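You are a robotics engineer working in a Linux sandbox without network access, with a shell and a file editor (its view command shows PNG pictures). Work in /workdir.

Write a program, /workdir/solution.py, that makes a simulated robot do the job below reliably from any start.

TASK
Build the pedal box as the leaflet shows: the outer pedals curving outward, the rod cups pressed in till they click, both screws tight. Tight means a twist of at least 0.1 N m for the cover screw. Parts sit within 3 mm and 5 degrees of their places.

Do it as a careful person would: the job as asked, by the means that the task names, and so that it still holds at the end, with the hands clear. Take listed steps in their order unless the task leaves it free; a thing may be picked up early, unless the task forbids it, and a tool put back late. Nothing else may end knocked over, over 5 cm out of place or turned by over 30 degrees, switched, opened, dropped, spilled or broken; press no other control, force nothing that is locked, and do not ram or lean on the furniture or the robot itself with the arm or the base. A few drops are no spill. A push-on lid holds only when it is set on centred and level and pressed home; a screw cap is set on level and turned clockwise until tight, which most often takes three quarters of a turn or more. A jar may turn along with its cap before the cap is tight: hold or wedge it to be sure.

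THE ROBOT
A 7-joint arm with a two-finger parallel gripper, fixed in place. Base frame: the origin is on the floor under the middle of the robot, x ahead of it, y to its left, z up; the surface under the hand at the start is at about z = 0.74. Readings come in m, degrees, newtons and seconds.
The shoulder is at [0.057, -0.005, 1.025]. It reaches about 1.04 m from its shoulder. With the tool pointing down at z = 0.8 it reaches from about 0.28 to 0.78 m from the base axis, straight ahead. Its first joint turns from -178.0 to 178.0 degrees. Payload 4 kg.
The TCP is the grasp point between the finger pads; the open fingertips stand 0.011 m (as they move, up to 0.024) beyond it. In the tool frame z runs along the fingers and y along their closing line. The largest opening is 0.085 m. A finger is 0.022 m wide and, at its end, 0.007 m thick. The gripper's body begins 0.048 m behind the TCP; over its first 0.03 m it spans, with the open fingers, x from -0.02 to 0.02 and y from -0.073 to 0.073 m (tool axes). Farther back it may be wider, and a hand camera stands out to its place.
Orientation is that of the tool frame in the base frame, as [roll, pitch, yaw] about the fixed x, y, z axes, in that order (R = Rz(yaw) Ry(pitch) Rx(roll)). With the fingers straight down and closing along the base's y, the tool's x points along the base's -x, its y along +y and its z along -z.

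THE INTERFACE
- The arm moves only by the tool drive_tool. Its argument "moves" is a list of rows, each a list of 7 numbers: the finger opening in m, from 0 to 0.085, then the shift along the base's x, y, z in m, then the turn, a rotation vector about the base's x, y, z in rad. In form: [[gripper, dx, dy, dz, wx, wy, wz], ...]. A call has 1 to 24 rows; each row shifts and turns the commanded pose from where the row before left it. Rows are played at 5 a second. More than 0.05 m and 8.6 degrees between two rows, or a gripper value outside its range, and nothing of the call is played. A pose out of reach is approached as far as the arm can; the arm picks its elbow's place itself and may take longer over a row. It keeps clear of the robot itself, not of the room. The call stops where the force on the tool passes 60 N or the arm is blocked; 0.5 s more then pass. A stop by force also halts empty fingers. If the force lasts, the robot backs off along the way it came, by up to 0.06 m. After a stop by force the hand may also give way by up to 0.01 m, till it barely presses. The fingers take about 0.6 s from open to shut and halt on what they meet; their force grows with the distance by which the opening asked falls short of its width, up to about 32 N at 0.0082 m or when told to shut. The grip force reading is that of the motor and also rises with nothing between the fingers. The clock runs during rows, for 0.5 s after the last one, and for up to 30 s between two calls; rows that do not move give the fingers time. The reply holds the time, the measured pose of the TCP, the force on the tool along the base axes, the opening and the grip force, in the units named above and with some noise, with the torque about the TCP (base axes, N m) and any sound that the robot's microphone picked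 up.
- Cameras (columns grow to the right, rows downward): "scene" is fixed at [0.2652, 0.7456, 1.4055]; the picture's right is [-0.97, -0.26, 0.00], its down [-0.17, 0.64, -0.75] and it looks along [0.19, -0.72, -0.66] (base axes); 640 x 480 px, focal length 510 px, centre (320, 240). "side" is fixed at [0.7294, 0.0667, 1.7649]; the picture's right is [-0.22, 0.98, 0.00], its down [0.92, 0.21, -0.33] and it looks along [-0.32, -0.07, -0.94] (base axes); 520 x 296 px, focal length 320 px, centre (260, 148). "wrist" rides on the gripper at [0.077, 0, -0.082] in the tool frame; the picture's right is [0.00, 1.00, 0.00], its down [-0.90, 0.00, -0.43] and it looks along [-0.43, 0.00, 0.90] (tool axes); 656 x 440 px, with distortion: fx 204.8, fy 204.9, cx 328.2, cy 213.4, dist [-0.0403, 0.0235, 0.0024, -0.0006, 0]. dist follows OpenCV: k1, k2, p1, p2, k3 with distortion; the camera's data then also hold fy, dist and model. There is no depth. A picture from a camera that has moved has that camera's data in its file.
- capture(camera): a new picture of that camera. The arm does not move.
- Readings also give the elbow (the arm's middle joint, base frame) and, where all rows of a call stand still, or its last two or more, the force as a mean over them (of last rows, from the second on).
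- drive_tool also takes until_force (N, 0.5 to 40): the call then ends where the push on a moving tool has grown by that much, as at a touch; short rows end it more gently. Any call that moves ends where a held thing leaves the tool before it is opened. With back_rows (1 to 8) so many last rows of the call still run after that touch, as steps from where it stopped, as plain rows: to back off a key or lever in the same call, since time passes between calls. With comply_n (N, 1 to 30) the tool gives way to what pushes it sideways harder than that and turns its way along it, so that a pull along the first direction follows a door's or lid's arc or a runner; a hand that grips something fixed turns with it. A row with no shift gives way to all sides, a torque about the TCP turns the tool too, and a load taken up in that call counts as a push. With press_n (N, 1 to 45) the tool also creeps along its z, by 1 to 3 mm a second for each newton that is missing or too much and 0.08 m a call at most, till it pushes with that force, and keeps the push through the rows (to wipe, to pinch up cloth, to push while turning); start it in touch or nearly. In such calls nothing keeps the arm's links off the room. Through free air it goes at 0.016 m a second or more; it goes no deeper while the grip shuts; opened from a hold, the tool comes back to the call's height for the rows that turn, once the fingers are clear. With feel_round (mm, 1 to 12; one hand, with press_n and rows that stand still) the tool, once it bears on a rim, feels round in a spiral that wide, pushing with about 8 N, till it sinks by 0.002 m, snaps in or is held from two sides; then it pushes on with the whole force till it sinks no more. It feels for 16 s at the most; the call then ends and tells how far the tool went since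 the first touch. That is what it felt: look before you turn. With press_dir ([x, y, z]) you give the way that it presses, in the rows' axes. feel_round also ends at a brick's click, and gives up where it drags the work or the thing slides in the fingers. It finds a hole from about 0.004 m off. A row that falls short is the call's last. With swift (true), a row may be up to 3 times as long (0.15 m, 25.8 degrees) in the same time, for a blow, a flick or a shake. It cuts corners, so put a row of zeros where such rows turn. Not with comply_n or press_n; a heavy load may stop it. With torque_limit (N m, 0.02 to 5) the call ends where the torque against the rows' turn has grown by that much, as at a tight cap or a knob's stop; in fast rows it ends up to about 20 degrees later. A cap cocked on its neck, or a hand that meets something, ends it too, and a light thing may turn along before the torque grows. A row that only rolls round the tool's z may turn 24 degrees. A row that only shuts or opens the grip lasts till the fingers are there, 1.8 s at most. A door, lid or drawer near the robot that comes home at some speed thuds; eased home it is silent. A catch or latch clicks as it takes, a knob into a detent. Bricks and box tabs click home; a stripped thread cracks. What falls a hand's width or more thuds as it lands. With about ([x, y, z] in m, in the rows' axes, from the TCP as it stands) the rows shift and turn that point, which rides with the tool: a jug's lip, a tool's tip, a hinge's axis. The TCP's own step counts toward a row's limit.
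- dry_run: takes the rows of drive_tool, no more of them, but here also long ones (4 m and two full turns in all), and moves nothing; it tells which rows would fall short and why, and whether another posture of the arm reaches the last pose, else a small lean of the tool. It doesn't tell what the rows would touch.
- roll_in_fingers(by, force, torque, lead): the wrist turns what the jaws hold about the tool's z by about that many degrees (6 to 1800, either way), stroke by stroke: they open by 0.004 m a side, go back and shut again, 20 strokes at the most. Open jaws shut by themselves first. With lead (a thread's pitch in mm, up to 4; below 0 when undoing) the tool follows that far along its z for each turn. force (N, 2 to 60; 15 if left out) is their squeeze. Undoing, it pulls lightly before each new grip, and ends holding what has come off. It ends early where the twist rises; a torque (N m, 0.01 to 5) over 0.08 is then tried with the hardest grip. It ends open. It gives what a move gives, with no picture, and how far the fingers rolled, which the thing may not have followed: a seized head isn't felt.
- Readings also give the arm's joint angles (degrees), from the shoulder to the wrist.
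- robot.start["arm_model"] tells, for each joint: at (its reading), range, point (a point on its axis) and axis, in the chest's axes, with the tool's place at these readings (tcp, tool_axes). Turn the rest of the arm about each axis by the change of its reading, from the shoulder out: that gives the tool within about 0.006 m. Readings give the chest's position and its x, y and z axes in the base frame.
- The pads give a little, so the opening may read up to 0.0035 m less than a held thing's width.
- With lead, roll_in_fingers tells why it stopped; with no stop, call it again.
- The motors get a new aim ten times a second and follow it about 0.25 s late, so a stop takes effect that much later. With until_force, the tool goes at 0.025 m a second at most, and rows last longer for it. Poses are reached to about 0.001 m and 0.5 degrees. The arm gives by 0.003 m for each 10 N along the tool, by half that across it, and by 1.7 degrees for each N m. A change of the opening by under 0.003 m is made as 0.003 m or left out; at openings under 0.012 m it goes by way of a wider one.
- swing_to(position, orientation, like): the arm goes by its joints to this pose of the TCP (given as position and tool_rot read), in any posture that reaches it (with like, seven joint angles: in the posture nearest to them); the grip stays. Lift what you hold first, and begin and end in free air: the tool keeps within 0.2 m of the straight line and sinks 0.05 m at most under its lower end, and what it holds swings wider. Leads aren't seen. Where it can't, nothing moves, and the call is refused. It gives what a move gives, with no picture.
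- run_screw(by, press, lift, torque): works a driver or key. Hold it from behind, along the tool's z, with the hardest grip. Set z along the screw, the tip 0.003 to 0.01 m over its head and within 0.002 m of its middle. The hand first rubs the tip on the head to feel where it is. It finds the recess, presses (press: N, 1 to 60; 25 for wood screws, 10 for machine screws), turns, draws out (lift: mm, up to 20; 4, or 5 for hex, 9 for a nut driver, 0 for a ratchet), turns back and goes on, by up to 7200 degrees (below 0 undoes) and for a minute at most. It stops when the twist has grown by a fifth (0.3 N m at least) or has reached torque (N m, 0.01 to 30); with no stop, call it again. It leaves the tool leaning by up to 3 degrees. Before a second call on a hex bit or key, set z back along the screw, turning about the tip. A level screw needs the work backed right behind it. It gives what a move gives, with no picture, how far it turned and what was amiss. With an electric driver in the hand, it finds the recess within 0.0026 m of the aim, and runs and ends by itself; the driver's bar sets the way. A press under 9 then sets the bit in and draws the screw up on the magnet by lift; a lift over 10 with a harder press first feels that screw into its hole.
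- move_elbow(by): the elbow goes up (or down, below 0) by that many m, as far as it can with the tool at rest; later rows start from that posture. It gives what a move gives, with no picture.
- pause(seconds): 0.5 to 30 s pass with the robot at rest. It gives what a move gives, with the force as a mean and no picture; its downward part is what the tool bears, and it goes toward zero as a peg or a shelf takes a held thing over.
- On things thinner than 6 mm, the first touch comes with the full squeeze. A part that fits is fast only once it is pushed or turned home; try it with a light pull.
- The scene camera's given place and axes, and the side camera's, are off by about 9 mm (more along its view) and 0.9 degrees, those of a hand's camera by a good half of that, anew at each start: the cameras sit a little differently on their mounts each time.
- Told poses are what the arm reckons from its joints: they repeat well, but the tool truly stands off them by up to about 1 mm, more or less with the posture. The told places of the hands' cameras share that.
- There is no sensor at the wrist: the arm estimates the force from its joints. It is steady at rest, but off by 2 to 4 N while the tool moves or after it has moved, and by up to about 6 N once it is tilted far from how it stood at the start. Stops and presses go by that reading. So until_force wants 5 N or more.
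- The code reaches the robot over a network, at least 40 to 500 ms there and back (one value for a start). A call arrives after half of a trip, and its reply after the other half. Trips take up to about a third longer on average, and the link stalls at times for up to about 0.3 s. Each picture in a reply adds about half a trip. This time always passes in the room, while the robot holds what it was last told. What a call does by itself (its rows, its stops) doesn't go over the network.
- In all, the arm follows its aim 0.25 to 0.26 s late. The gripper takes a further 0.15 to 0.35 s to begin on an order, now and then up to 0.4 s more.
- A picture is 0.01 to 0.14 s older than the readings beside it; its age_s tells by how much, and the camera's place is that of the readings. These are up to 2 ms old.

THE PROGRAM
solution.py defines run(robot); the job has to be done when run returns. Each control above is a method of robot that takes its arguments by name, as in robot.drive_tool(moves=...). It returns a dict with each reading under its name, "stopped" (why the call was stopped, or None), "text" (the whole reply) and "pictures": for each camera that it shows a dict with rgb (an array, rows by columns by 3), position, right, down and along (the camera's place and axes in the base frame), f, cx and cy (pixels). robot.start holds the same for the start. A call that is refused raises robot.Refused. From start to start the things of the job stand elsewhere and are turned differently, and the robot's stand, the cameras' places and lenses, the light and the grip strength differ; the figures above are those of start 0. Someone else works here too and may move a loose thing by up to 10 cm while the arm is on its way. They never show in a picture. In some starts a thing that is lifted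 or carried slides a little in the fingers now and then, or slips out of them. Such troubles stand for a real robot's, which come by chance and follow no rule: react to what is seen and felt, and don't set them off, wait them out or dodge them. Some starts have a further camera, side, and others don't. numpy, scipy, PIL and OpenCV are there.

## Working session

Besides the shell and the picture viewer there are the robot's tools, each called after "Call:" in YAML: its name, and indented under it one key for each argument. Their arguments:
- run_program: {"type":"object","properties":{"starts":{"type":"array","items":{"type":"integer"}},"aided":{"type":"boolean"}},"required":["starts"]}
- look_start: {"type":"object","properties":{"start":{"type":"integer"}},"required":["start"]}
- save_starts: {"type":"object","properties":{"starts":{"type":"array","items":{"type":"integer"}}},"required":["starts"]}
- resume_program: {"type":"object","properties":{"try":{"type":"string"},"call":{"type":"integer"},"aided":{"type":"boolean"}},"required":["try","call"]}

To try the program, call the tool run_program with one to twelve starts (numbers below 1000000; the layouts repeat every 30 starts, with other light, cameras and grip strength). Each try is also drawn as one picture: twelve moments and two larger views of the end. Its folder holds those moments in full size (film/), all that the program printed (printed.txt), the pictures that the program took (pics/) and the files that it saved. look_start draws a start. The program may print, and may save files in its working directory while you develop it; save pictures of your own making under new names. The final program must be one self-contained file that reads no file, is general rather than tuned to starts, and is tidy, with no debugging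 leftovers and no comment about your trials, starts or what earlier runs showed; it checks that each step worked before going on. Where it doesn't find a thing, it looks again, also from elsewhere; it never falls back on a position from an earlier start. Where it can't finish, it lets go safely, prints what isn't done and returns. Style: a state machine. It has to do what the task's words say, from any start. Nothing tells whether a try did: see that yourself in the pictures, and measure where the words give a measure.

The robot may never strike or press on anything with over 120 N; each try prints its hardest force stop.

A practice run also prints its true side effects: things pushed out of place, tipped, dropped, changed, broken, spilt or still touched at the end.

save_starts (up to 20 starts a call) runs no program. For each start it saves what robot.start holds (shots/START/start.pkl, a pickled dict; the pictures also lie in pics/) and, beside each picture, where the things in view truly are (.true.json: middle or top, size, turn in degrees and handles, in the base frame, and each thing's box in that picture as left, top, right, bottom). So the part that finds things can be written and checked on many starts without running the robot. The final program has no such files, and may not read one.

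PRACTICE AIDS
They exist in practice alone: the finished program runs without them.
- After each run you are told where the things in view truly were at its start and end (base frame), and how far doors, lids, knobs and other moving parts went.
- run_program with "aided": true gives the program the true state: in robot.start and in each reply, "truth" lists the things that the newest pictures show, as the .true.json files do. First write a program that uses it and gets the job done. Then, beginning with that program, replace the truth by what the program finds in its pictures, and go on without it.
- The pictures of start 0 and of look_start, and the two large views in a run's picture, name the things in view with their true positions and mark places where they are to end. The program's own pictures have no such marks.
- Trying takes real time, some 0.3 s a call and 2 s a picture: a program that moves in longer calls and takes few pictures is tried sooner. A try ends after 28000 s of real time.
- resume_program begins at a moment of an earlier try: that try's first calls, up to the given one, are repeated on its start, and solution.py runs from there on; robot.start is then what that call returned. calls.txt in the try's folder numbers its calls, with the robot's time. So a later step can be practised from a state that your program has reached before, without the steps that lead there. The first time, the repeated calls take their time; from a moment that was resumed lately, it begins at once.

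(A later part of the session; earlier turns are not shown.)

```bash
cd /workdir/dev; cat m6_plan.py m7_arm.py
```

```text
# ---------------------------------------------------------------- planning

MARGINS = (0, 2, 4, 8, 14)
CRAMPING = (math.inf, 14, 5, 2, 0.6, 0)
CRUISE = 0.075
FLATTEST = -0.55
TIP_GAP = 0.0007
RELEASE = 0.005
GAPS = ((0.005, 0), (0.0025, 1.5))
SLANT_PRICE, REPEAT_PRICE = 7, 4
NOTCH, QUARTER, LONGEST_STROKE = 10, 9, 11
OVER_BOX = pose((0, 0, 0.14))


@lru_cache(maxsize=None)
def hand_points(opening_mm):
    return hand_shape(opening_mm).cloud(lambda p: 0.0025 if p[2] > -0.02 else 0.005 if p[2] > -0.09 else 0.014)


class Room:
    """Heights of the clutter and of a scene, widened by each of the MARGINS (mm)."""

    def __init__(self, scene, clutter):
        heights = relief(scene, 0.001)
        heights = np.maximum(heights, cv2.resize(clutter, heights.shape[::-1], interpolation=cv2.INTER_NEAREST))
        widened = [cv2.dilate(heights, disc(margin)) for margin in MARGINS]
        self.levels = np.stack([h + (h > 0) * np.float32(margin / 3000) for h, margin in zip(widened, MARGINS)], axis=-1)

    def gaps(self, points):
        """How far points are above what lies under them, for each margin."""
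        cells = np.clip(((points[..., :2] - CORNER) * 1000 + 0.5).astype(int), 0, np.array(self.levels.shape[:2]) - 1)
        return points[..., 2:] - TABLE - self.levels[cells[..., 0], cells[..., 1]]

    def rise(self, points):
        """How far points have to rise to travel freely."""
        return max(TABLE + CRUISE - points[:, 2].min(), 0.012 - self.gaps(points)[:, -1].min())

    def cramping(self, T, opening):
        """A price for how near the hand comes to anything; its body has to keep farther off than its fingers."""
        points = hand_points(round(opening * 1000))
        gaps, fingers = self.gaps(apply(T, points)), points[:, 2] > -0.06
        clear = (gaps[fingers].min(axis=0) > 0).sum(), (gaps[~fingers].min(axis=0) > 0.004).sum()
        return CRAMPING[max(0, min(clear[0], clear[1] - (clear[1] < len(MARGINS))))]

    def above(self, T, points):
        """The pose straight over T from which the tool's `points` travel freely."""
        return shifted(T, max(0, self.rise(apply(T, points))) * Z)


@dataclass
class Goal:
    """A pose for a thing, the lowest that the fingertips may come there, and a price."""
    T: np.ndarray
    floor: float
    price: float = 0


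@dataclass
class Grip:
    """Tool axes to close on a thing with, its pose and width in the pads, the points they should cover, and a price."""
    R: np.ndarray
    held: np.ndarray
    width: float
    contacts: np.ndarray
    price: float


@dataclass
class Move:
    """A way to carry a thing: the tool's pose and opening to take it, its pose in the tool, and where it goes."""
    thing: Thing
    grip: Grip
    grasp: np.ndarray
    opening: float
    hold: np.ndarray
    goal: np.ndarray
    goals: list
    taking: float
    cost: float

    @property
    def reading(self):
        """The range of openings at which the fingers hold the thing."""
        return self.thing.kind.reading if self.grip.width == self.thing.kind.width else (0.003, self.grip.width + 0.002)


def seat_goals(kind, T):
    """The poses in which a thing fills the seat T."""
    return [Goal(T @ pose(R=rot(Z, yaw)), T[2, 3] + kind.floor) for yaw in range(0, 360, 15 if kind.round else 180 if kind is COVER else 360)]


def lying_goals(T, price=0):
    """A pose on the table, and its twin for a round thing that lies on its other side."""
    return [Goal(T @ pose(R=rot(Z, spin)), TABLE + TIP_GAP / 2, price) for spin in (0, 180)]


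def feet_zone(box, margin):
    """The cells under the feet of the fitted pedals."""
    local = apply(inv(box.T), bench_grid(CELL, TABLE))
    return (np.abs(local[..., 0]) < 0.1 + margin) & (local[..., 1] < 0) & (local[..., 1] > -0.15 - margin)


class Planner:
    """Finds ways to take one thing and to set it down."""

    def __init__(self, world, arm, thing):
        self.world, self.arm, self.thing, self.kind = world, arm, thing, thing.kind
        self.room = Room(world.scene(thing), world.clutter)

    def strain(self, T, *openings):
        """A price for having the hand at T."""
        posture = T[2, 2] < FLATTEST and self.arm.posture(shifted(T, CRUISE * Z), T)
        return posture[0] + max(self.room.cramping(T, opening) for opening in openings) if posture else math.inf

    def square_grips(self, T):
        """Grips that close squarely on the thing at T."""
        kind, rolls = self.kind, self.kind.rolls
        if not kind.round:
            yaws = heading(T[:3, :3] @ kind.across) + np.array([-90, 90])
        elif abs(T[2, 2]) > 0.9:
            yaws, rolls = range(0, 360, 15), [0]
        else:
            yaws = heading(T[:3, 2]) + np.array([0, 180])
        for roll, yaw in itertools.product(rolls, yaws):
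            tilt = rot(level(yaw), roll)
            held = self.squared(T, tilt @ level(yaw + 90))
            for lean in kind.leans:
                yield Grip(tilt @ hand_axes(yaw, lean), held, kind.width, apply(held, kind.contacts), abs(roll) / 2)

    def slanted_grips(self, T):
        """Grips from any other side on a small lying thing, which may turn in them; they only serve to shift it."""
        held, shape = self.squared(T, level(heading(T[:3, 2]) + 90)), self.kind.shape
        body, corners = apply(held, shape.solids[0].corners), apply(held, shape.corners)
        for yaw in heading(T[:3, 2]) + np.setdiff1d(np.arange(15, 360, 15), [180]):
            closing = level(yaw + 90)
            contacts = np.array([body[reach > reach.max() - 0.001].mean(axis=0) for reach in (body @ closing, -body @ closing)])
            width = 2 * np.abs((corners - contacts.mean(axis=0)) @ closing).max()
            for lean in self.kind.leans:
                yield Grip(hand_axes(yaw, lean), held, width, contacts, SLANT_PRICE + 200 * (width - self.kind.width))

    def squared(self, T, closing):
        """The thing's pose once pads that close along `closing` have lined it up."""
        if self.kind.round:
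            x = unit(np.cross(closing, T[:3, 2]))
            R = np.array([x, closing, np.cross(x, closing)]).T
        else:
            across = T[:3, :3] @ self.kind.across
            R = Rotation.from_rotvec(np.cross(across, closing * np.sign(across @ closing))).as_matrix() @ T[:3, :3]
        middle = self.kind.contacts.mean(axis=0)
        return pose(apply(T, middle) - R @ middle, R)

    def seat_pads(self, grip, opening, goal):
        """Where the TCP should be for the pads to cover two of the contacts best; and a price."""
        R, tip, middle = grip.R, fingertip(self.kind.width), grip.contacts.mean(axis=0)
        x, z = (v.ravel() for v in np.meshgrid(np.arange(-0.014, 0.0141, 0.001), np.arange(tip - 0.02, tip + 0.003, 0.0005)))
        places, local = middle - np.outer(x, R[:, 0]) - np.outer(z, R[:, 2]), (grip.contacts - middle) @ R
        depth = np.sort(np.minimum(0.011 - np.abs(local[:, :1] + x), tip - z - local[:, 2:]), axis=0)[-2]
        tips = np.array([(u, side * (opening / 2 + v), tip) for u in (-0.011, 0, 0.011) for v in (0, 0.0075) for side in (-1, 1)]) @ R.T
        up = (goal.T @ inv(grip.held))[2]
        fair = (depth > 0.0012) & (places[:, 2] + tips[:, 2].min() > TABLE + TIP_GAP)
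        fair &= places @ up[:3] + up[3] + (tips @ up[:3]).min() > goal.floor
        if not fair.any():
            return middle, math.inf
        price = (np.maximum(0, 0.006 - depth) ** 2 * 1.2e5 + np.abs(x) * 20 + (tip - z) * 10)[fair]
        clear = (self.room.gaps(places[fair] + tips[:, None]) > TIP_GAP).all(axis=0).sum(axis=1)
        k = np.argmin(price + np.array(CRAMPING)[clear])
        return places[fair][k], price[k] if clear[k] else math.inf

    def repeats(self, grip):
        """How often much the same grip has been tried at this place."""
        return sum((T[:3, :3] * grip.R).sum() > 2.6 and math.dist(T[:3, 3], grip.contacts[0]) < 0.03 for T in self.world.grasps)

    def best(self, T, goals, ends=None):
        """The cheapest Move from T to one of the goals, or None. A dict of `ends` is shared by quick searches, which
        try plain grips only."""
        if not goals:
            return None
        quick, best, least = ends is not None, None, math.inf
        ends, ups, grips = ends if quick else {}, np.array([goal.T[2, :3] for goal in goals]), self.square_grips(T)
        if self.kind is FELT and abs(T[2, 2]) < 0.9:
            grips = itertools.chain(grips, self.square_grips(T @ FELT_FLIPPED))
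        if self.kind not in LARGE and abs(T[2, 2]) < 0.9 and abs(ups[0, 2]) < 0.9:
            grips = itertools.chain(grips, self.slanted_grips(T))
        for grip, (gap, fee) in itertools.product(grips, GAPS):
            price = grip.price + fee + REPEAT_PRICE * max(0, self.repeats(grip) - 1)
            opening, slopes = grip.width + 2 * gap, ups @ grip.held[:3, :3].T @ grip.R[:, 2]
            if price >= least or quick and price or slopes.min() > FLATTEST:
                continue
            place, shallow = self.seat_pads(grip, opening, goals[slopes.argmin()])
            grasp, taking = pose(place, grip.R), price + shallow
            if taking >= least or (taking := taking + self.strain(grasp, opening, self.kind.width)) >= least:
                continue
            hold = inv(grasp) @ grip.held
            key = (hold.round(3) + 0).tobytes()
            if key not in ends:
                ends[key] = self.end(hold, grip.width, goals)
            placing, goal = ends[key]
            if taking + placing < least:
                least = taking + placing
                best = Move(self.thing, grip, grasp, opening, hold, goal, goals, taking, least)
        return best

    def end(self, hold, width, goals):
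        """The cheapest of the goals' poses for a thing that is held so, with its price."""
        least, choice = math.inf, None
        for goal in sorted(goals, key=lambda goal: goal.price):
            tool = goal.T @ inv(hold)
            price = goal.price + 3 * max(0, tool[2, 2] + 0.95) + 10 * max(0, tool[2, 2] + 0.8) * (tool[2, 0] < 0)
            if price < least and (price := price + self.strain(tool, width + RELEASE, self.kind.width)) < least:
                least, choice = price, goal.T
        if self.kind is DRIVER and choice is not None and choice[2, 2] > 0.9:
            least += sum(self.strokes(screw.T[:3, 3], hold)[1] for screw in self.world.all(SCREW))
        return least, choice

    def strokes(self, tip, hold):
        """Two clockwise turns of the upright driver, each as its first axes, the posture there and its degrees; and a
        price. The arm makes them with joints to spare, and between them they pass every angle of a cross recess."""
        kinematics, turns = self.arm.kinematics, [rot(Z, -yaw) for yaw in range(0, 360, NOTCH)]
        q = np.zeros((len(turns), 3, 7))
        for row, R in zip(q, turns):
            tool = pose(tip, R) @ inv(hold)
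            postures = kinematics.postures(tool, np.radians([-12, 0, 12]))
            if postures is not None and self.room.cramping(tool, self.kind.width) < CRAMPING[2]:
                row[:] = postures
        spare, q = np.minimum(kinematics.spare(q), q[..., 5] - 22).min(axis=1), q[:, 1]
        spare = np.minimum(spare, np.roll(spare, -1)) * (np.abs(q - np.roll(q, -1, axis=0)).max(axis=1) < 40)
        runs = []
        for k in range(len(turns)):
            ahead = np.roll(spare, -k)[:LONGEST_STROKE]
            length = int(np.cumprod(ahead > 6).sum())
            runs.append((length + ahead[:length].min(initial=30) / 40, {(k + i) % QUARTER for i in range(length)},
                         (turns[k], q[k], length * NOTCH)))
        first = max(runs, key=lambda run: run[0])
        second = max(runs, key=lambda run: run[0] + 10 * len(run[1] - first[1]))
        return [first[2], second[2]], (LONGEST_STROKE + 1 - first[0]) / 2 + 8 * (QUARTER - len(first[1] | second[1]))

    def dragging(self):
        """The poses between which the shut fingertips, pressed on top of the thing, slide it toward free room; or None."""
        world, thing = self.world, self.thing
        cloud, spot = apply(thing.T, thing.shape.cloud(lambda _: 0.004)), apply(thing.T, self.kind.contacts.mean(axis=0))
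        spot[2] = cloud[np.linalg.norm((cloud - spot)[:, :2], axis=1) < 0.011, 2].max()
        space = ndimage.distance_transform_edt(~(world.footprint(0, thing) | (world.clutter > 0) | world.beyond)) * CELL

        def blocked(shift):
            return max((self.room.gaps(cloud + share * shift)[:, 0] < -0.003).sum() for share in (0.25, 0.5, 0.75, 1))

        def room_at(shift):
            return sample(space, (spot + shift - (*CORNER, 0))[None, 1::-1] / CELL)[0]

        shifts = [length * level(yaw) for length in (0.02, 0.035, 0.05) for yaw in range(0, 360, 20)]
        for shift in sorted(shifts, key=room_at, reverse=True):
            if room_at(shift) > room_at(0 * Z) and blocked(shift) <= blocked(0 * Z):
                starts = [pose(spot - R @ (-0.008 * np.sign(round(R[2, 0], 2)), 0, fingertip(0)), R)
                          for R in (hand_axes(yaw, lean) for lean in (0, -12, 12) for yaw in range(0, 360, 15))]
                prices = [self.strain(T, 0) + self.strain(shifted(T, shift), 0) + 10 * abs(T[2, 0]) for T in starts]
                if min(prices) < math.inf:
                    return starts[np.argmin(prices)], shifted(starts[np.argmin(prices)], shift)
        return None

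    def parking(self):
        """The cheapest Move to a free place. A felt that cannot be stood up from where it lies is laid elsewhere."""
        move = self.best(self.thing.T, self.sites(self.kind.rest))
        return self.best(self.thing.T, self.sites(FELT_LYING)) if self.kind is FELT and not move else move

    def sites(self, rest):
        """Goals at `rest` on the bare table, clear of the pedals' feet, from which the thing can go on to its seat."""
        world, kind = self.world, self.kind
        small = kind not in LARGE
        taken = world.footprint(0, self.thing) | (world.clutter > 0) | world.beyond | feet_zone(world.one(BOX), 0.01 * small)
        rim = int(2 * kind.shape.radius / CELL) + 4
        space = ndimage.distance_transform_edt(np.pad(~taken, rim)) * CELL
        outline = apply(rest, kind.shape.cloud(lambda _: 0.012))[:, :2]
        outline = np.unique((outline / 0.008).round(), axis=0) * 0.008
        cells = np.argwhere(~taken[::4, ::4]) * 4
        places = CORNER + cells * CELL
        penalty = 0.03 * np.linalg.norm(places - self.thing.T[:2, 3], axis=1) + 0.3 * np.maximum(0, np.linalg.norm(places, axis=1) - 0.7)
        goals = []
        for yaw in range(0, 360, 20 if small else 10):
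            offsets = (outline @ rot(Z, yaw)[:2, :2].T / CELL).round().astype(int) + rim
            gaps = space[cells[:, :1] + offsets[:, 0], cells[:, 1:] + offsets[:, 1]].min(axis=1)
            scores = np.where(gaps > 0.007, np.minimum(gaps, 0.04 if small else 0.025) - penalty, -np.inf)
            for _ in range(4):
                k = scores.argmax()
                if np.isfinite(scores[k]):
                    goals.append(lying_goals(flat_pose(*places[k], yaw) @ rest, 100 * (0.04 - scores[k]))[0])
                    scores[np.linalg.norm(places - places[k], axis=1) < 0.07] = -np.inf
        if rest[2, 2] > 0.9:
            return goals
        seats, ends = seat_goals(kind, world.one(BOX).T @ OVER_BOX), {}
        if kind is FELT:
            seats = [Goal(seat.T, TABLE) for seat in seats]
        return [turned for goal in goals if (onward := self.best(goal.T, seats, ends))
                for turned in lying_goals(goal.T, goal.price + onward.cost)]


# ---------------------------------------------------------------- moving the arm

class Arm:
    """The robot's moves and its latest readings."""

    def __init__(self, robot):
        self.robot, self.kinematics, self.camera = robot, Kinematics(robot.start), Camera()
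        self.snaps, self.dropped = 0, False
        self.note(robot.start)
        self.grip = min(self.opening, 0.085)

    def note(self, reply):
        self.reply = reply
        self.snaps += "snap" in reply["text"]
        self.dropped |= "left the tool" in reply["text"]
        self.T = pose(reply["position"], Rotation.from_euler("xyz", reply["tool_rot"], degrees=True).as_matrix())
        self.joints, self.opening = np.array(reply["joint angles"]), reply["gripper_width"]

    def posture(self, *poses):
        return self.kinematics.best(self.joints, *poses)

    def look(self):
        self.note(self.robot.pause(seconds=0.5))
        return View(self.camera, self.robot.capture(camera="wrist")["pictures"]["wrist"], self.T, self.opening)

    def drive(self, steps, **options):
        """Play rows of shifts and turns; tells whether all of them were played."""
        rows = [[self.grip, *map(float, step)] for step in steps]
        for k in range(0, len(rows), 24):
            self.note(self.robot.drive_tool(moves=rows[k:k + 24], **options))
            if self.reply["stopped"] or "out of reach" in self.reply["text"]:
                return False
        return True

    def move(self, T, step=0.025, **options):
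        """Go straight to a pose; tells whether nothing stopped the tool."""
        way = np.r_[T[:3, 3] - self.T[:3, 3], turn_between(self.T, T)]
        count = math.ceil(max(np.linalg.norm(way[:3]) / step, np.linalg.norm(way[3:]) / 0.1, 1e-3))
        return self.drive([way / count] * count, **options)

    def settle(self, T):
        """Go carefully to a pose in free air, and trim what is left over."""
        for _ in range(3):
            way = np.linalg.norm(T[:3, 3] - self.T[:3, 3])
            if way < 0.0003 and np.linalg.norm(turn_between(self.T, T)) < 0.003:
                return
            if not (self.move(T, 0.005, until_force=9) if way > 0.002 else self.move(T)):
                raise Trouble(f"the hand was stopped short of its aim ({self.reply['stopped'] or 'out of reach'})")

        self.grip, self.dropped = opening, False
        self.drive(np.zeros((2, 6)))

    def press(self, force):
        """Push straight down for a moment."""
        self.drive(np.zeros((8, 6)), press_n=force, press_dir=[0, 0, -1])

    def roll(self, degrees):
        """Roll what stands between the fingers clockwise; tells how far they rolled and whether that ended early."""
        self.note(self.robot.roll_in_fingers(by=degrees, force=15, torque=0.12, lead=0.3))
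        return self.reply.get("fingers rolled", 0), bool(self.reply["stopped"])

    def twist(self, degrees, tip, torque):
        """Press down and turn clockwise about the upright through a point, for at most one call; tells how far, and
        whether the twist rose by `torque`."""
        self.press(12)
        before = self.T
        self.drive([[0, 0, 0, 0, 0, -math.radians(3)]] * min(24, math.ceil(degrees / 3)), about=(tip - self.T[:3, 3]).tolist(),
                   press_n=12, press_dir=[0, 0, -1], torque_limit=torque)
        return math.degrees(turn_between(self.T, before)[2]), "torque" in (self.reply["stopped"] or "")

    def swing(self, T, joints):
        angles = Rotation.from_matrix(T[:3, :3]).as_euler("xyz", degrees=True)
        try:
            self.note(self.robot.swing_to(position=T[:3, 3].tolist(), orientation=angles.tolist(), like=joints.tolist()))
        except self.robot.Refused:
            self.move(T)
        if self.reply["stopped"] or np.linalg.norm(self.T[:3, 3] - T[:3, 3]) > 0.02:
            raise Trouble(f"the arm was stopped on its way ({self.reply['stopped'] or 'out of reach'})")

    def travel(self, T, joints, room, points):
        """Swing to a pose by the joints, raising the shoulder as far as it takes to keep `points` of the tool clear.
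        Where that is not enough, begin and end higher up."""
        def route(lift, step):
            up = np.eye(7)[1] * lift
            corners = [self.joints, self.joints - up, joints - up, joints]
            return np.concatenate([np.linspace(a, b, math.ceil(np.abs(b - a).max() / step) + 1)[1:]
                                   for a, b in zip(corners, corners[1:])] + [[joints]])

        def shortfall(lift):
            _, _, places, axes = self.kinematics.forward(route(lift, 4))
            return max(room.rise(points @ R.T + place) for place, R in zip(places, axes))

        lift = next((lift for lift in (0, 4, 8, 14, 22, 32, 45) if shortfall(lift) < 0.009), None)
        if lift is None:
            higher = shifted(T, 0.04 * Z)
            posture = self.kinematics.best(joints, higher, pull=1 / 30)
            if not posture or self.T[2, 3] > TABLE + 0.4 or not self.move(shifted(self.T, 0.04 * Z)):
                raise Trouble("the arm has no clear way")
            self.travel(higher, posture[1], room, points)
            return self.swing(T, joints)
        stations = route(lift, 50)[:-2]
        for q, place, R in zip(stations, *self.kinematics.forward(stations)[2:]):
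            self.swing(pose(place, R), q)
        self.swing(T, joints)
```

```bash
cd /workdir/dev; cat m8_hand.py
```

```text
# ---------------------------------------------------------------- handling things

LOOKOUTS = [(0.44, 0.46, 270, 0), (0.50, 0.30, 270, 25), (0.40, 0.12, 270, -10), (0.52, -0.05, 270, 0),
            (0.46, -0.2, 180, -10), (0.46, 0.03, 180, -10), (0.46, 0.26, 180, -10), (0.46, 0.48, 190, -10),
            (0.66, 0.46, 190, -20), (0.70, 0.24, 180, -20), (0.72, 0.02, 180, -20), (0.70, -0.2, 170, -20),
            (0.50, -0.14, 90, 30), (0.42, 0.1, 90, 0), (0.52, 0.32, 90, 0), (0.52, 0.08, 150, -45)]
EYE = np.array([0.077, 0, -0.082])
SIGHTS = np.array([rot(Y, ahead) @ rot(X, aside) @ Z for ahead in (-22, -8, 6) for aside in (-38, -20, 0, 20, 38)])
JUST_TAKEN = (0.002, 0.0003, 0.0007, 0.01, 0.04, 0.01)
CARRIED = (0.001, 0.0003, 0.001, 0.01, 0.04, 0.01)
SETTLED = (0.002, 0.002, 0.001, 0.02, 0.02, 0.03)
UPRIGHT = (0.0007, 0.0007, 0.003, 0.02, 0.02, 0)
SLOTTED = (0.002, 0.0003, 0.0002, 0, 0, 0.02)
CENTRED = (0.001, 0.001, 0, 0, 0, 0)
PROBES = [0 * X] + [0.0013 * level(a) for a in (0, 180, 90, 270)] + [0.0023 * level(a) for a in (45, 225, 135, 315, 0, 180, 90, 270)]
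# Heights over a seat (m): where a part is sure to be clear of it, where it counts as in, and where it is let go.
ENTRIES = {FELT: (0.008, 0.002, 0), CUP: (0.012, 0.0065, 0), SCREW: (0.017, 0.005, 0.0105), COVER: (0.016, 0.0065, 0),
           **dict.fromkeys(PEDALS, (0.031, 0.008, 0))}
STANDING = 0.005
RECESS = 0.0025
TIGHT, TIGHTEST = 0.4, 0.85


def find_tip(view, T):
    """Where a view shows the black tip of the driver, which is about at T, before the bare table."""
    tip, steps = T[:3, 3], np.arange(-0.018, 0.0181, 0.00025)
    ray = unit(tip - view.eye)
    across = unit(np.cross(T[:3, 2], ray))
    along = np.cross(ray, across)
    patch = sample(view.tones, view.project(tip + steps[:, None, None] * along + steps[:, None] * across))[..., 1]
    darkest, table = (patch + (np.hypot(steps[:, None], steps) > 0.016)).argmin(), np.median(patch)
    labels, _ = ndimage.label(patch < (patch.flat[darkest] + table) / 2)
    cells = np.argwhere(labels == labels.flat[darkest])
    if len(cells) < 100 or cells[:, 0].min() == 0 or patch.flat[darkest] > 0.8 * table:
        raise Trouble("the screwdriver's tip is not to be seen")
    end = cells[:, 0].min()
    return tip + (steps[end] - 0.0004) * along + steps[cells[cells[:, 0] < end + 16, 1]].mean() * across


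class Hand:
    """Looks at things, takes them and sets them down, keeping the world up to date."""

    def __init__(self, arm, world):
        self.arm, self.world = arm, world
        self.load = None

    @property
    def room(self):
        return Room(self.world.scene(self.load and self.load.thing), self.world.clutter)

    @property
    def points(self):
        """The hand and its load, in the tool's frame."""
        points = hand_points(round(max(self.arm.opening, 0.01) * 1000))
        return np.r_[points, apply(self.load.hold, self.load.thing.shape.cloud(lambda _: 0.01))] if self.load else points

    def holds(self):
        """Tell whether there is a load; one that has left the fingers has to be found anew."""
        if self.load and (self.arm.dropped or self.arm.opening < self.load.reading[0]):
            self.world.things.remove(self.load.thing)
            self.load = None
        return bool(self.load)

    def check_load(self):
        if (load := self.load) and not self.holds():
            raise Trouble(f"the {load.thing.kind.name} has slipped out of the fingers")

    def lift(self):
        top = self.room.above(self.arm.T, self.points)
        self.arm.move(top, 0.012)
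        self.check_load()

    def hover(self, T, like=None):
        """Go to the place straight over T from which the hand travels freely, in a posture `like` the given angles."""
        room, points = self.room, self.points
        if room.rise(apply(self.arm.T, points)) > 0.002:
            self.lift()
        top = room.above(T, points)
        posture = self.arm.posture(top, T) if like is None else self.arm.kinematics.best(like, top, T, pull=1 / 30)
        if not posture:
            raise Trouble("a place is out of reach")
        self.arm.travel(top, posture[1], room, points)
        self.check_load()

    def look(self):
        view = self.arm.look()
        self.check_load()
        return view

    def stands(self, place, R):
        """Triples of a line of sight, a pose with the axes R and a worth, for close views of a place past hand and load."""
        room, points, stands = self.room, self.points, []
        hidden = np.isfinite(trace([(self.load.thing.shape, self.load.hold)] if self.load else [], EYE, SIGHTS)[0])
        for ray in SIGHTS[~hidden] @ R.T:
            for distance in np.arange(0.11, 0.4, 0.015) if ray[2] < -0.55 else ():
                T = pose(place - distance * ray - R @ EYE, R)
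                if room.rise(apply(T, points)) <= 0:
                    if posture := self.arm.posture(T):
                        covered = room.gaps(place - np.outer(np.arange(0.022, 0.1, 0.004), ray))[:, 0].min() < 0
                        stands.append((ray, T, (0.3 if covered else 1) * ray[2] ** 2 / distance / (2 + posture[0])))
                    break
        return stands

    def look_round(self, place, R, count):
        """Close views of a place from different sides, with the tool's axes R where those give a choice."""
        stands = []
        for axes in (R, *(hand_axes(heading(place) + yaw) for yaw in (180, 90, 270))):
            stands += self.stands(place, axes) if len(stands) < 3 else []
        chosen = []
        while stands and len(chosen) < count:
            chosen.append(max(stands, key=lambda stand: stand[2] * min([0.6] + [np.linalg.norm(stand[0] - other[0]) for other in chosen])))
        views = []
        for _, T, _ in chosen:
            self.hover(T)
            views.append(self.look())
        if not views:
            raise Trouble("a place cannot be looked at")
        return views

    def survey(self, shift):
        """Views of the whole bench, the first from where the hand is."""
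        views = [self.look()] if self.world.things else []
        room, points = Room(self.world.scene(), np.maximum(self.world.clutter, 0.1)), hand_points(85)
        self.arm.move(room.above(self.arm.T, points))
        self.arm.set_grip(0.085)
        for x, y, yaw, lean in LOOKOUTS:
            R = hand_axes(yaw, lean)
            T = room.above(pose((x, y, 1.02) + shift - R @ EYE, R), points)
            if posture := self.arm.posture(T):
                self.arm.travel(T, posture[1], room, points)
                views.append(self.look())
        return views

    def inspect(self, thing, R):
        """Look closely at a loose thing and at the large parts round it."""
        views = self.look_round(thing.middle, R, 3)
        for other in self.world.around(thing, 25, BOX, COVER, *PEDALS):
            self.world.refit(other, views, other.slack)
        if not self.world.confirm(thing, views):
            raise Trouble(f"the {thing.kind.name} is not where it was seen")

    def tip_over(self, screw):
        """Lay a screw that stands on its head down with a nudge of the fingertips."""
        self.inspect(screw, hand_axes(heading(screw.middle) + 180))
        planner, place = Planner(self.world, self.arm, screw), screw.middle + (0.004 + fingertip(0)) * Z
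        ways = [[pose(place + step * level(yaw), hand_axes(yaw)) for step in (-0.019, 0.004, 0.02)] for yaw in range(0, 360, 30)]
        prices = [sum(planner.strain(T, 0) for T in way) for way in ways]
        if min(prices) == math.inf:
            raise Trouble("a screw stands on its head where the hand cannot get at it")
        start, end, _ = ways[np.argmin(prices)]
        self.arm.set_grip(0)
        self.hover(start)
        self.arm.settle(start)
        self.arm.settle(end)
        self.lift()

    def drag(self, thing):
        """Slide a thing toward free room; tells whether there was a way."""
        way = Planner(self.world, self.arm, thing).dragging()
        if way:
            self.inspect(thing, way[0][:3, :3])
            way = Planner(self.world, self.arm, thing).dragging()
        if way:
            start, end = way
            self.arm.set_grip(0)
            self.hover(start)
            self.arm.settle(shifted(start, 0.008 * Z))
            self.lower(start, 0.004)
            self.arm.move(shifted(self.arm.T, end[:3, 3] - start[:3, 3]), 0.003, press_n=8, press_dir=[0, 0, -1])
            self.arm.move(shifted(self.arm.T, 0.012 * Z), 0.002)
            self.lift()
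        return bool(way)

    def take(self, move):
        """Look closely at a thing, grip it and lift it; unless it turns out to lie so that the move will not do."""
        arm, world, thing = self.arm, self.world, move.thing
        world.grasps.append(move.grasp)
        self.inspect(thing, move.grasp[:3, :3])
        planned, move = move, Planner(world, arm, thing).best(thing.T, move.goals)
        if not move or move.taking > planned.taking + 10:
            return False
        arm.set_grip(move.opening)
        self.hover(move.grasp)
        arm.settle(move.grasp)
        arm.set_grip(0)
        if not move.reading[0] < arm.opening < move.reading[1]:
            arm.set_grip(move.opening)
            raise Trouble(f"the fingers did not close on the {thing.kind.name}")
        self.load = move
        world.homes.setdefault(thing.kind, move.grip.held)
        self.lift()
        self.study_load(self.look(), JUST_TAKEN)
        return True

    def study_load(self, view, slack):
        """Correct how the load sits in the fingers; a large change has to explain the picture clearly better."""
        load, side = self.load, unit(view.tool[:3, 1] * (1, 1, 0))
        thing, axes = load.thing, np.array([np.cross(side, Z), side, Z]).T
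        thing.T = view.tool @ load.hold
        others = self.world.scene(thing)
        before = fit([view], thing.shape, thing.T, np.zeros(6), others, reaches=(2,))[1] or 0
        T, support = fit([view], thing.shape, thing.T, slack, others, axes)
        change = np.linalg.norm(apply(T, thing.shape.middle) - thing.middle)
        if (support or 0) > max(0.35, before + 0.2 * (change > 0.0012)):
            thing.T, load.hold = T, inv(view.tool) @ T

    def let_go(self):
        load, self.load = self.load, None
        load.thing.T = self.arm.T @ load.hold
        self.arm.set_grip(load.grip.width + RELEASE)
        self.lift()

    def lower(self, tool, beyond):
        """Go down to a pose, or at most `beyond` it, till two touches agree; gives how high over it the tool ended."""
        heights = [math.inf]
        while len(heights) < 6:
            free = self.arm.move(shifted(tool, -beyond * Z), 0.002, until_force=6)
            self.check_load()
            heights.append(self.arm.T[2, 3] - tool[2, 3])
            if free or heights[-1] < 0.001 or heights[-2] - heights[-1] < 0.0007:
                break
        return heights[-1]

    def put_down(self, goal):
        """Lay the load on the table."""
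        load = self.load
        self.hover(goal @ inv(load.hold))
        self.study_load(self.look(), CARRIED)
        tool = goal @ inv(load.hold)
        self.arm.settle(shifted(tool, 0.006 * Z))
        self.lower(tool, 0.002)
        self.let_go()
        load.thing.T = goal
        if goal is not load.grip.held:
            load.thing.perch = 0

    def put_back(self):
        """Return the load to where it was taken from."""
        self.lift()
        self.put_down(self.load.grip.held)

    def find_box(self, place, R):
        """Look at a place on the box, and correct the box's pose and the load's."""
        load = self.load
        for axes in (R, hand_axes(heading(place) + 180)):
            views = self.look_round(place, axes, 2)
            if load:
                self.study_load(views[-1], CARRIED)
                views = [view.without(load.thing.shape, view.tool @ load.hold) for view in views]
            if self.world.refit(self.world.one(BOX), views, without=[load.thing] if load else []):
                return views
        raise Trouble("the box is not where it was seen")

    def entries(self, aim, spread, clear, home, beyond):
        """Lower the load from `clear` over a pose, and over places that the matrix `spread` lays round it; yields the
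        tool's pose for each place at which it comes down to within `home`."""
        arm = self.arm
        for probe in PROBES:
            tool = shifted(aim @ inv(self.load.hold), spread @ probe)
            arm.settle(shifted(tool, clear * Z))
            height = self.lower(tool, beyond)
            if height < home:
                yield tool
            clear = max(clear, height + 0.004)
            arm.move(shifted(arm.T, (tool[2, 3] + clear - arm.T[2, 3]) * Z))

    def put_in(self, base, seat, planned):
        """Set the load into a seat; `planned` is the pose of the base for which its goal was chosen."""
        load, thing = self.load, self.load.thing
        clear, home, _ = ENTRIES[thing.kind]
        goal = inv(planned) @ load.goal
        views = self.find_box((base.T @ seat)[:3, 3], (base.T @ goal @ inv(load.hold))[:3, :3])
        if base.base:
            base.own = base.seat if thing.kind is CUP else base.own
            self.world.refit(base, views, SLOTTED if thing.kind is CUP else SETTLED, without=[thing])
        self.hover(base.T @ goal @ inv(load.hold))
        self.study_load(self.look(), CARRIED)
        entries = self.entries(base.T @ goal, base.T[:3, :3], clear, home, 0.003 * (thing.kind is not SCREW))
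        if not any(thing.kind is not CUP or self.click(tool) for tool in entries):
            raise Trouble(f"the {thing.kind.name} does not go into its seat")
        self.let_go()
        thing.build_in(base, seat, base.T @ pose(seat[:3, 3] + STANDING * (thing.kind is SCREW) * Z, goal[:3, :3]))
        self.check_seat(base if thing.kind is CUP else thing, 0.003)

    def click(self, tool):
        """Press the load down, harder each time as long as it sinks in, till it is heard to snap."""
        snaps = self.arm.snaps
        self.arm.press(10)
        for force in (18, 22, 26):
            self.arm.press(force)
            if self.arm.snaps > snaps or self.arm.T[2, 3] > tool[2, 3] + 0.003:
                break
        return self.arm.snaps > snaps

    def check_seat(self, thing, within):
        """Look whether a part that was built in is where it is meant to be."""
        world, meant, screw = self.world, thing.own, thing.kind is SCREW
        for count, axes in ((2, self.arm.T[:3, :3]), (4, hand_axes(heading(thing.middle) + 180))):
            views = self.look_round(thing.middle, axes, count)
            world.refit(world.one(BOX), views, without=[thing])
            if (not (screw and world.toppled(thing, views)) and world.refit(thing, views, UPRIGHT if screw else SETTLED, 0.3)
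                    and np.linalg.norm(thing.own[:3, 3] - meant[:3, 3]) < within):
                return
            thing.own = meant
        raise self.doubt(thing, f"the {thing.kind.name} does not sit in its seat")

    def doubt(self, thing, words):
        self.world.doubt(thing)
        return Trouble(words)

    def run_down(self, screw):
        """Roll a standing screw in between the fingertips, till its head is down on the cover."""
        arm, R = self.arm, hand_axes(heading(screw.middle) + 180)
        arm.set_grip(0.02)
        self.world.refit(screw.base, self.find_box(screw.T[:3, 3], R), SETTLED)
        station = pose(apply(screw.base.T, screw.seat[:3, 3]) + fingertip(0.02) * Z, R)
        self.hover(station)
        arm.settle(shifted(station, 0.012 * Z))
        cover = self.lower(station, 0.003)
        if abs(cover) > 0.003:
            raise self.doubt(screw, "the fingertips do not come down on the cover beside the screw")
        rolled = 0
        for _ in range(6):
            arm.settle(pose(station[:3, 3] + (cover + 0.001) * Z, hand_axes(heading(arm.T[:3, 1]) - 90)))
            more, stopped = arm.roll(720)
            arm.set_grip(0.02)
            rolled += more
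            if stopped and (rolled > 1400 or more < 90):
                break
        self.lift()
        screw.own = screw.seat
        self.check_seat(screw, 0.0018)
        screw.run_down = True

    def tighten(self, screw):
        """Set the driver into a screw's recess, and turn it stroke by stroke till the twist rises."""
        load = self.load
        strokes, _ = Planner(self.world, self.arm, load.thing).strokes(screw.T[:3, 3], load.hold)
        for home, (R, joints, degrees) in itertools.product((0.001, 0.001, 0.0003, 0.004), strokes):
            screw.own, axes = screw.seat, R @ load.hold[:3, :3].T
            self.world.refit(screw.base, self.find_box(screw.T[:3, 3], axes), SETTLED)
            self.sight_tip(pose(screw.T[:3, 3], R), joints)
            self.gauge(pose(screw.T[:3, 3] + 0.011 * level(heading(axes[:, 1])), R), joints)
            view = self.look()
            self.world.refit(screw, [view.without(DRIVER.shape, view.tool @ load.hold)], CENTRED, without=[load.thing])
            self.arm.move(shifted(self.arm.T, 0.01 * Z))
            entries = self.entries(pose(screw.T[:3, 3] + RECESS * Z, R), 1.2 * rot(Z, heading(axes[:, 0])), 0.007, home, 0.003)
            if next(entries, None) is not None:
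                screw.tight = self.wrench(degrees)
                self.draw_out()
            if screw.tight:
                return self.lift()
        raise self.doubt(screw, "a screw does not come tight")

    def sight_tip(self, T, joints):
        """Hold the driver as at T, but over the nearest bare piece of table, and see on which ray its tip lies."""
        world, load = self.world, self.load
        ray = T[:3, 3] - apply(T @ inv(load.hold), EYE)
        space = ndimage.distance_transform_edt(~(world.footprint(0, load.thing) | (world.clutter > 0) | world.beyond))
        tips = bench_grid(CELL, TABLE + CRUISE / 2)[::8, ::8][space[::8, ::8] * CELL > 0.06] + ray * CRUISE / 2 / ray[2]
        for tip in tips[np.argsort(np.linalg.norm(tips - T[:3, 3], axis=1))]:
            if self.arm.posture(tool := pose(tip, T[:3, :3]) @ inv(load.hold)):
                self.hover(tool, joints)
                view = self.look()
                return self.place_tip(apply(inv(view.tool), find_tip(view, view.tool @ load.hold)))

    def gauge(self, place, joints):
        """Touch a place on the cover with the driver's tip, to learn how far along its ray the tip is."""
        arm, load = self.arm, self.load
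        tool, ray = place @ inv(load.hold), load.hold[:3, 3] - EYE
        self.hover(tool, joints)
        arm.settle(shifted(tool, 0.012 * Z))
        longer = self.lower(tool, 0.007)
        if abs(longer) > 0.006:
            raise Trouble("the screwdriver has shifted in the fingers")
        self.place_tip(load.hold[:3, 3] - ray * longer / (tool[2, :3] @ ray))

    def place_tip(self, tip):
        """Take the driver's tip to be at a place in the tool's frame, with the handle still between the pads."""
        hold = self.load.hold
        shaft = unit(apply(hold, DRIVER.contacts.mean(axis=0)) - tip)
        self.load.hold = pose(tip, Rotation.from_rotvec(np.cross(hold[:3, 2], shaft)).as_matrix() @ hold[:3, :3])

    def wrench(self, degrees):
        """Turn the driver by up to so many degrees. Where the twist stops it twice at the same angle, give it a last,
        harder turn; tells whether it came to that."""
        was_stopped = False
        while degrees > 6 or was_stopped and degrees > -6:
            turned, stopped = self.arm.twist(max(degrees, 15), self.tip, TIGHT)
            self.check_load()
            if stopped and was_stopped and turned < 12:
                self.arm.twist(15, self.tip, TIGHTEST)
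                return True
            if stopped:
                self.slacken()
            was_stopped, degrees = stopped, degrees - max(turned, 3)
        return False

    @property
    def tip(self):
        return (self.arm.T @ self.load.hold)[:3, 3]

    def slacken(self):
        """Take the twist off the driver."""
        self.arm.move(pose(self.tip, rot(Z, 3)) @ pose(-self.tip) @ self.arm.T)

    def draw_out(self):
        for _ in range(4):
            self.slacken()
            if self.arm.move(shifted(self.arm.T, 0.012 * Z), 0.002, until_force=8):
                return
```

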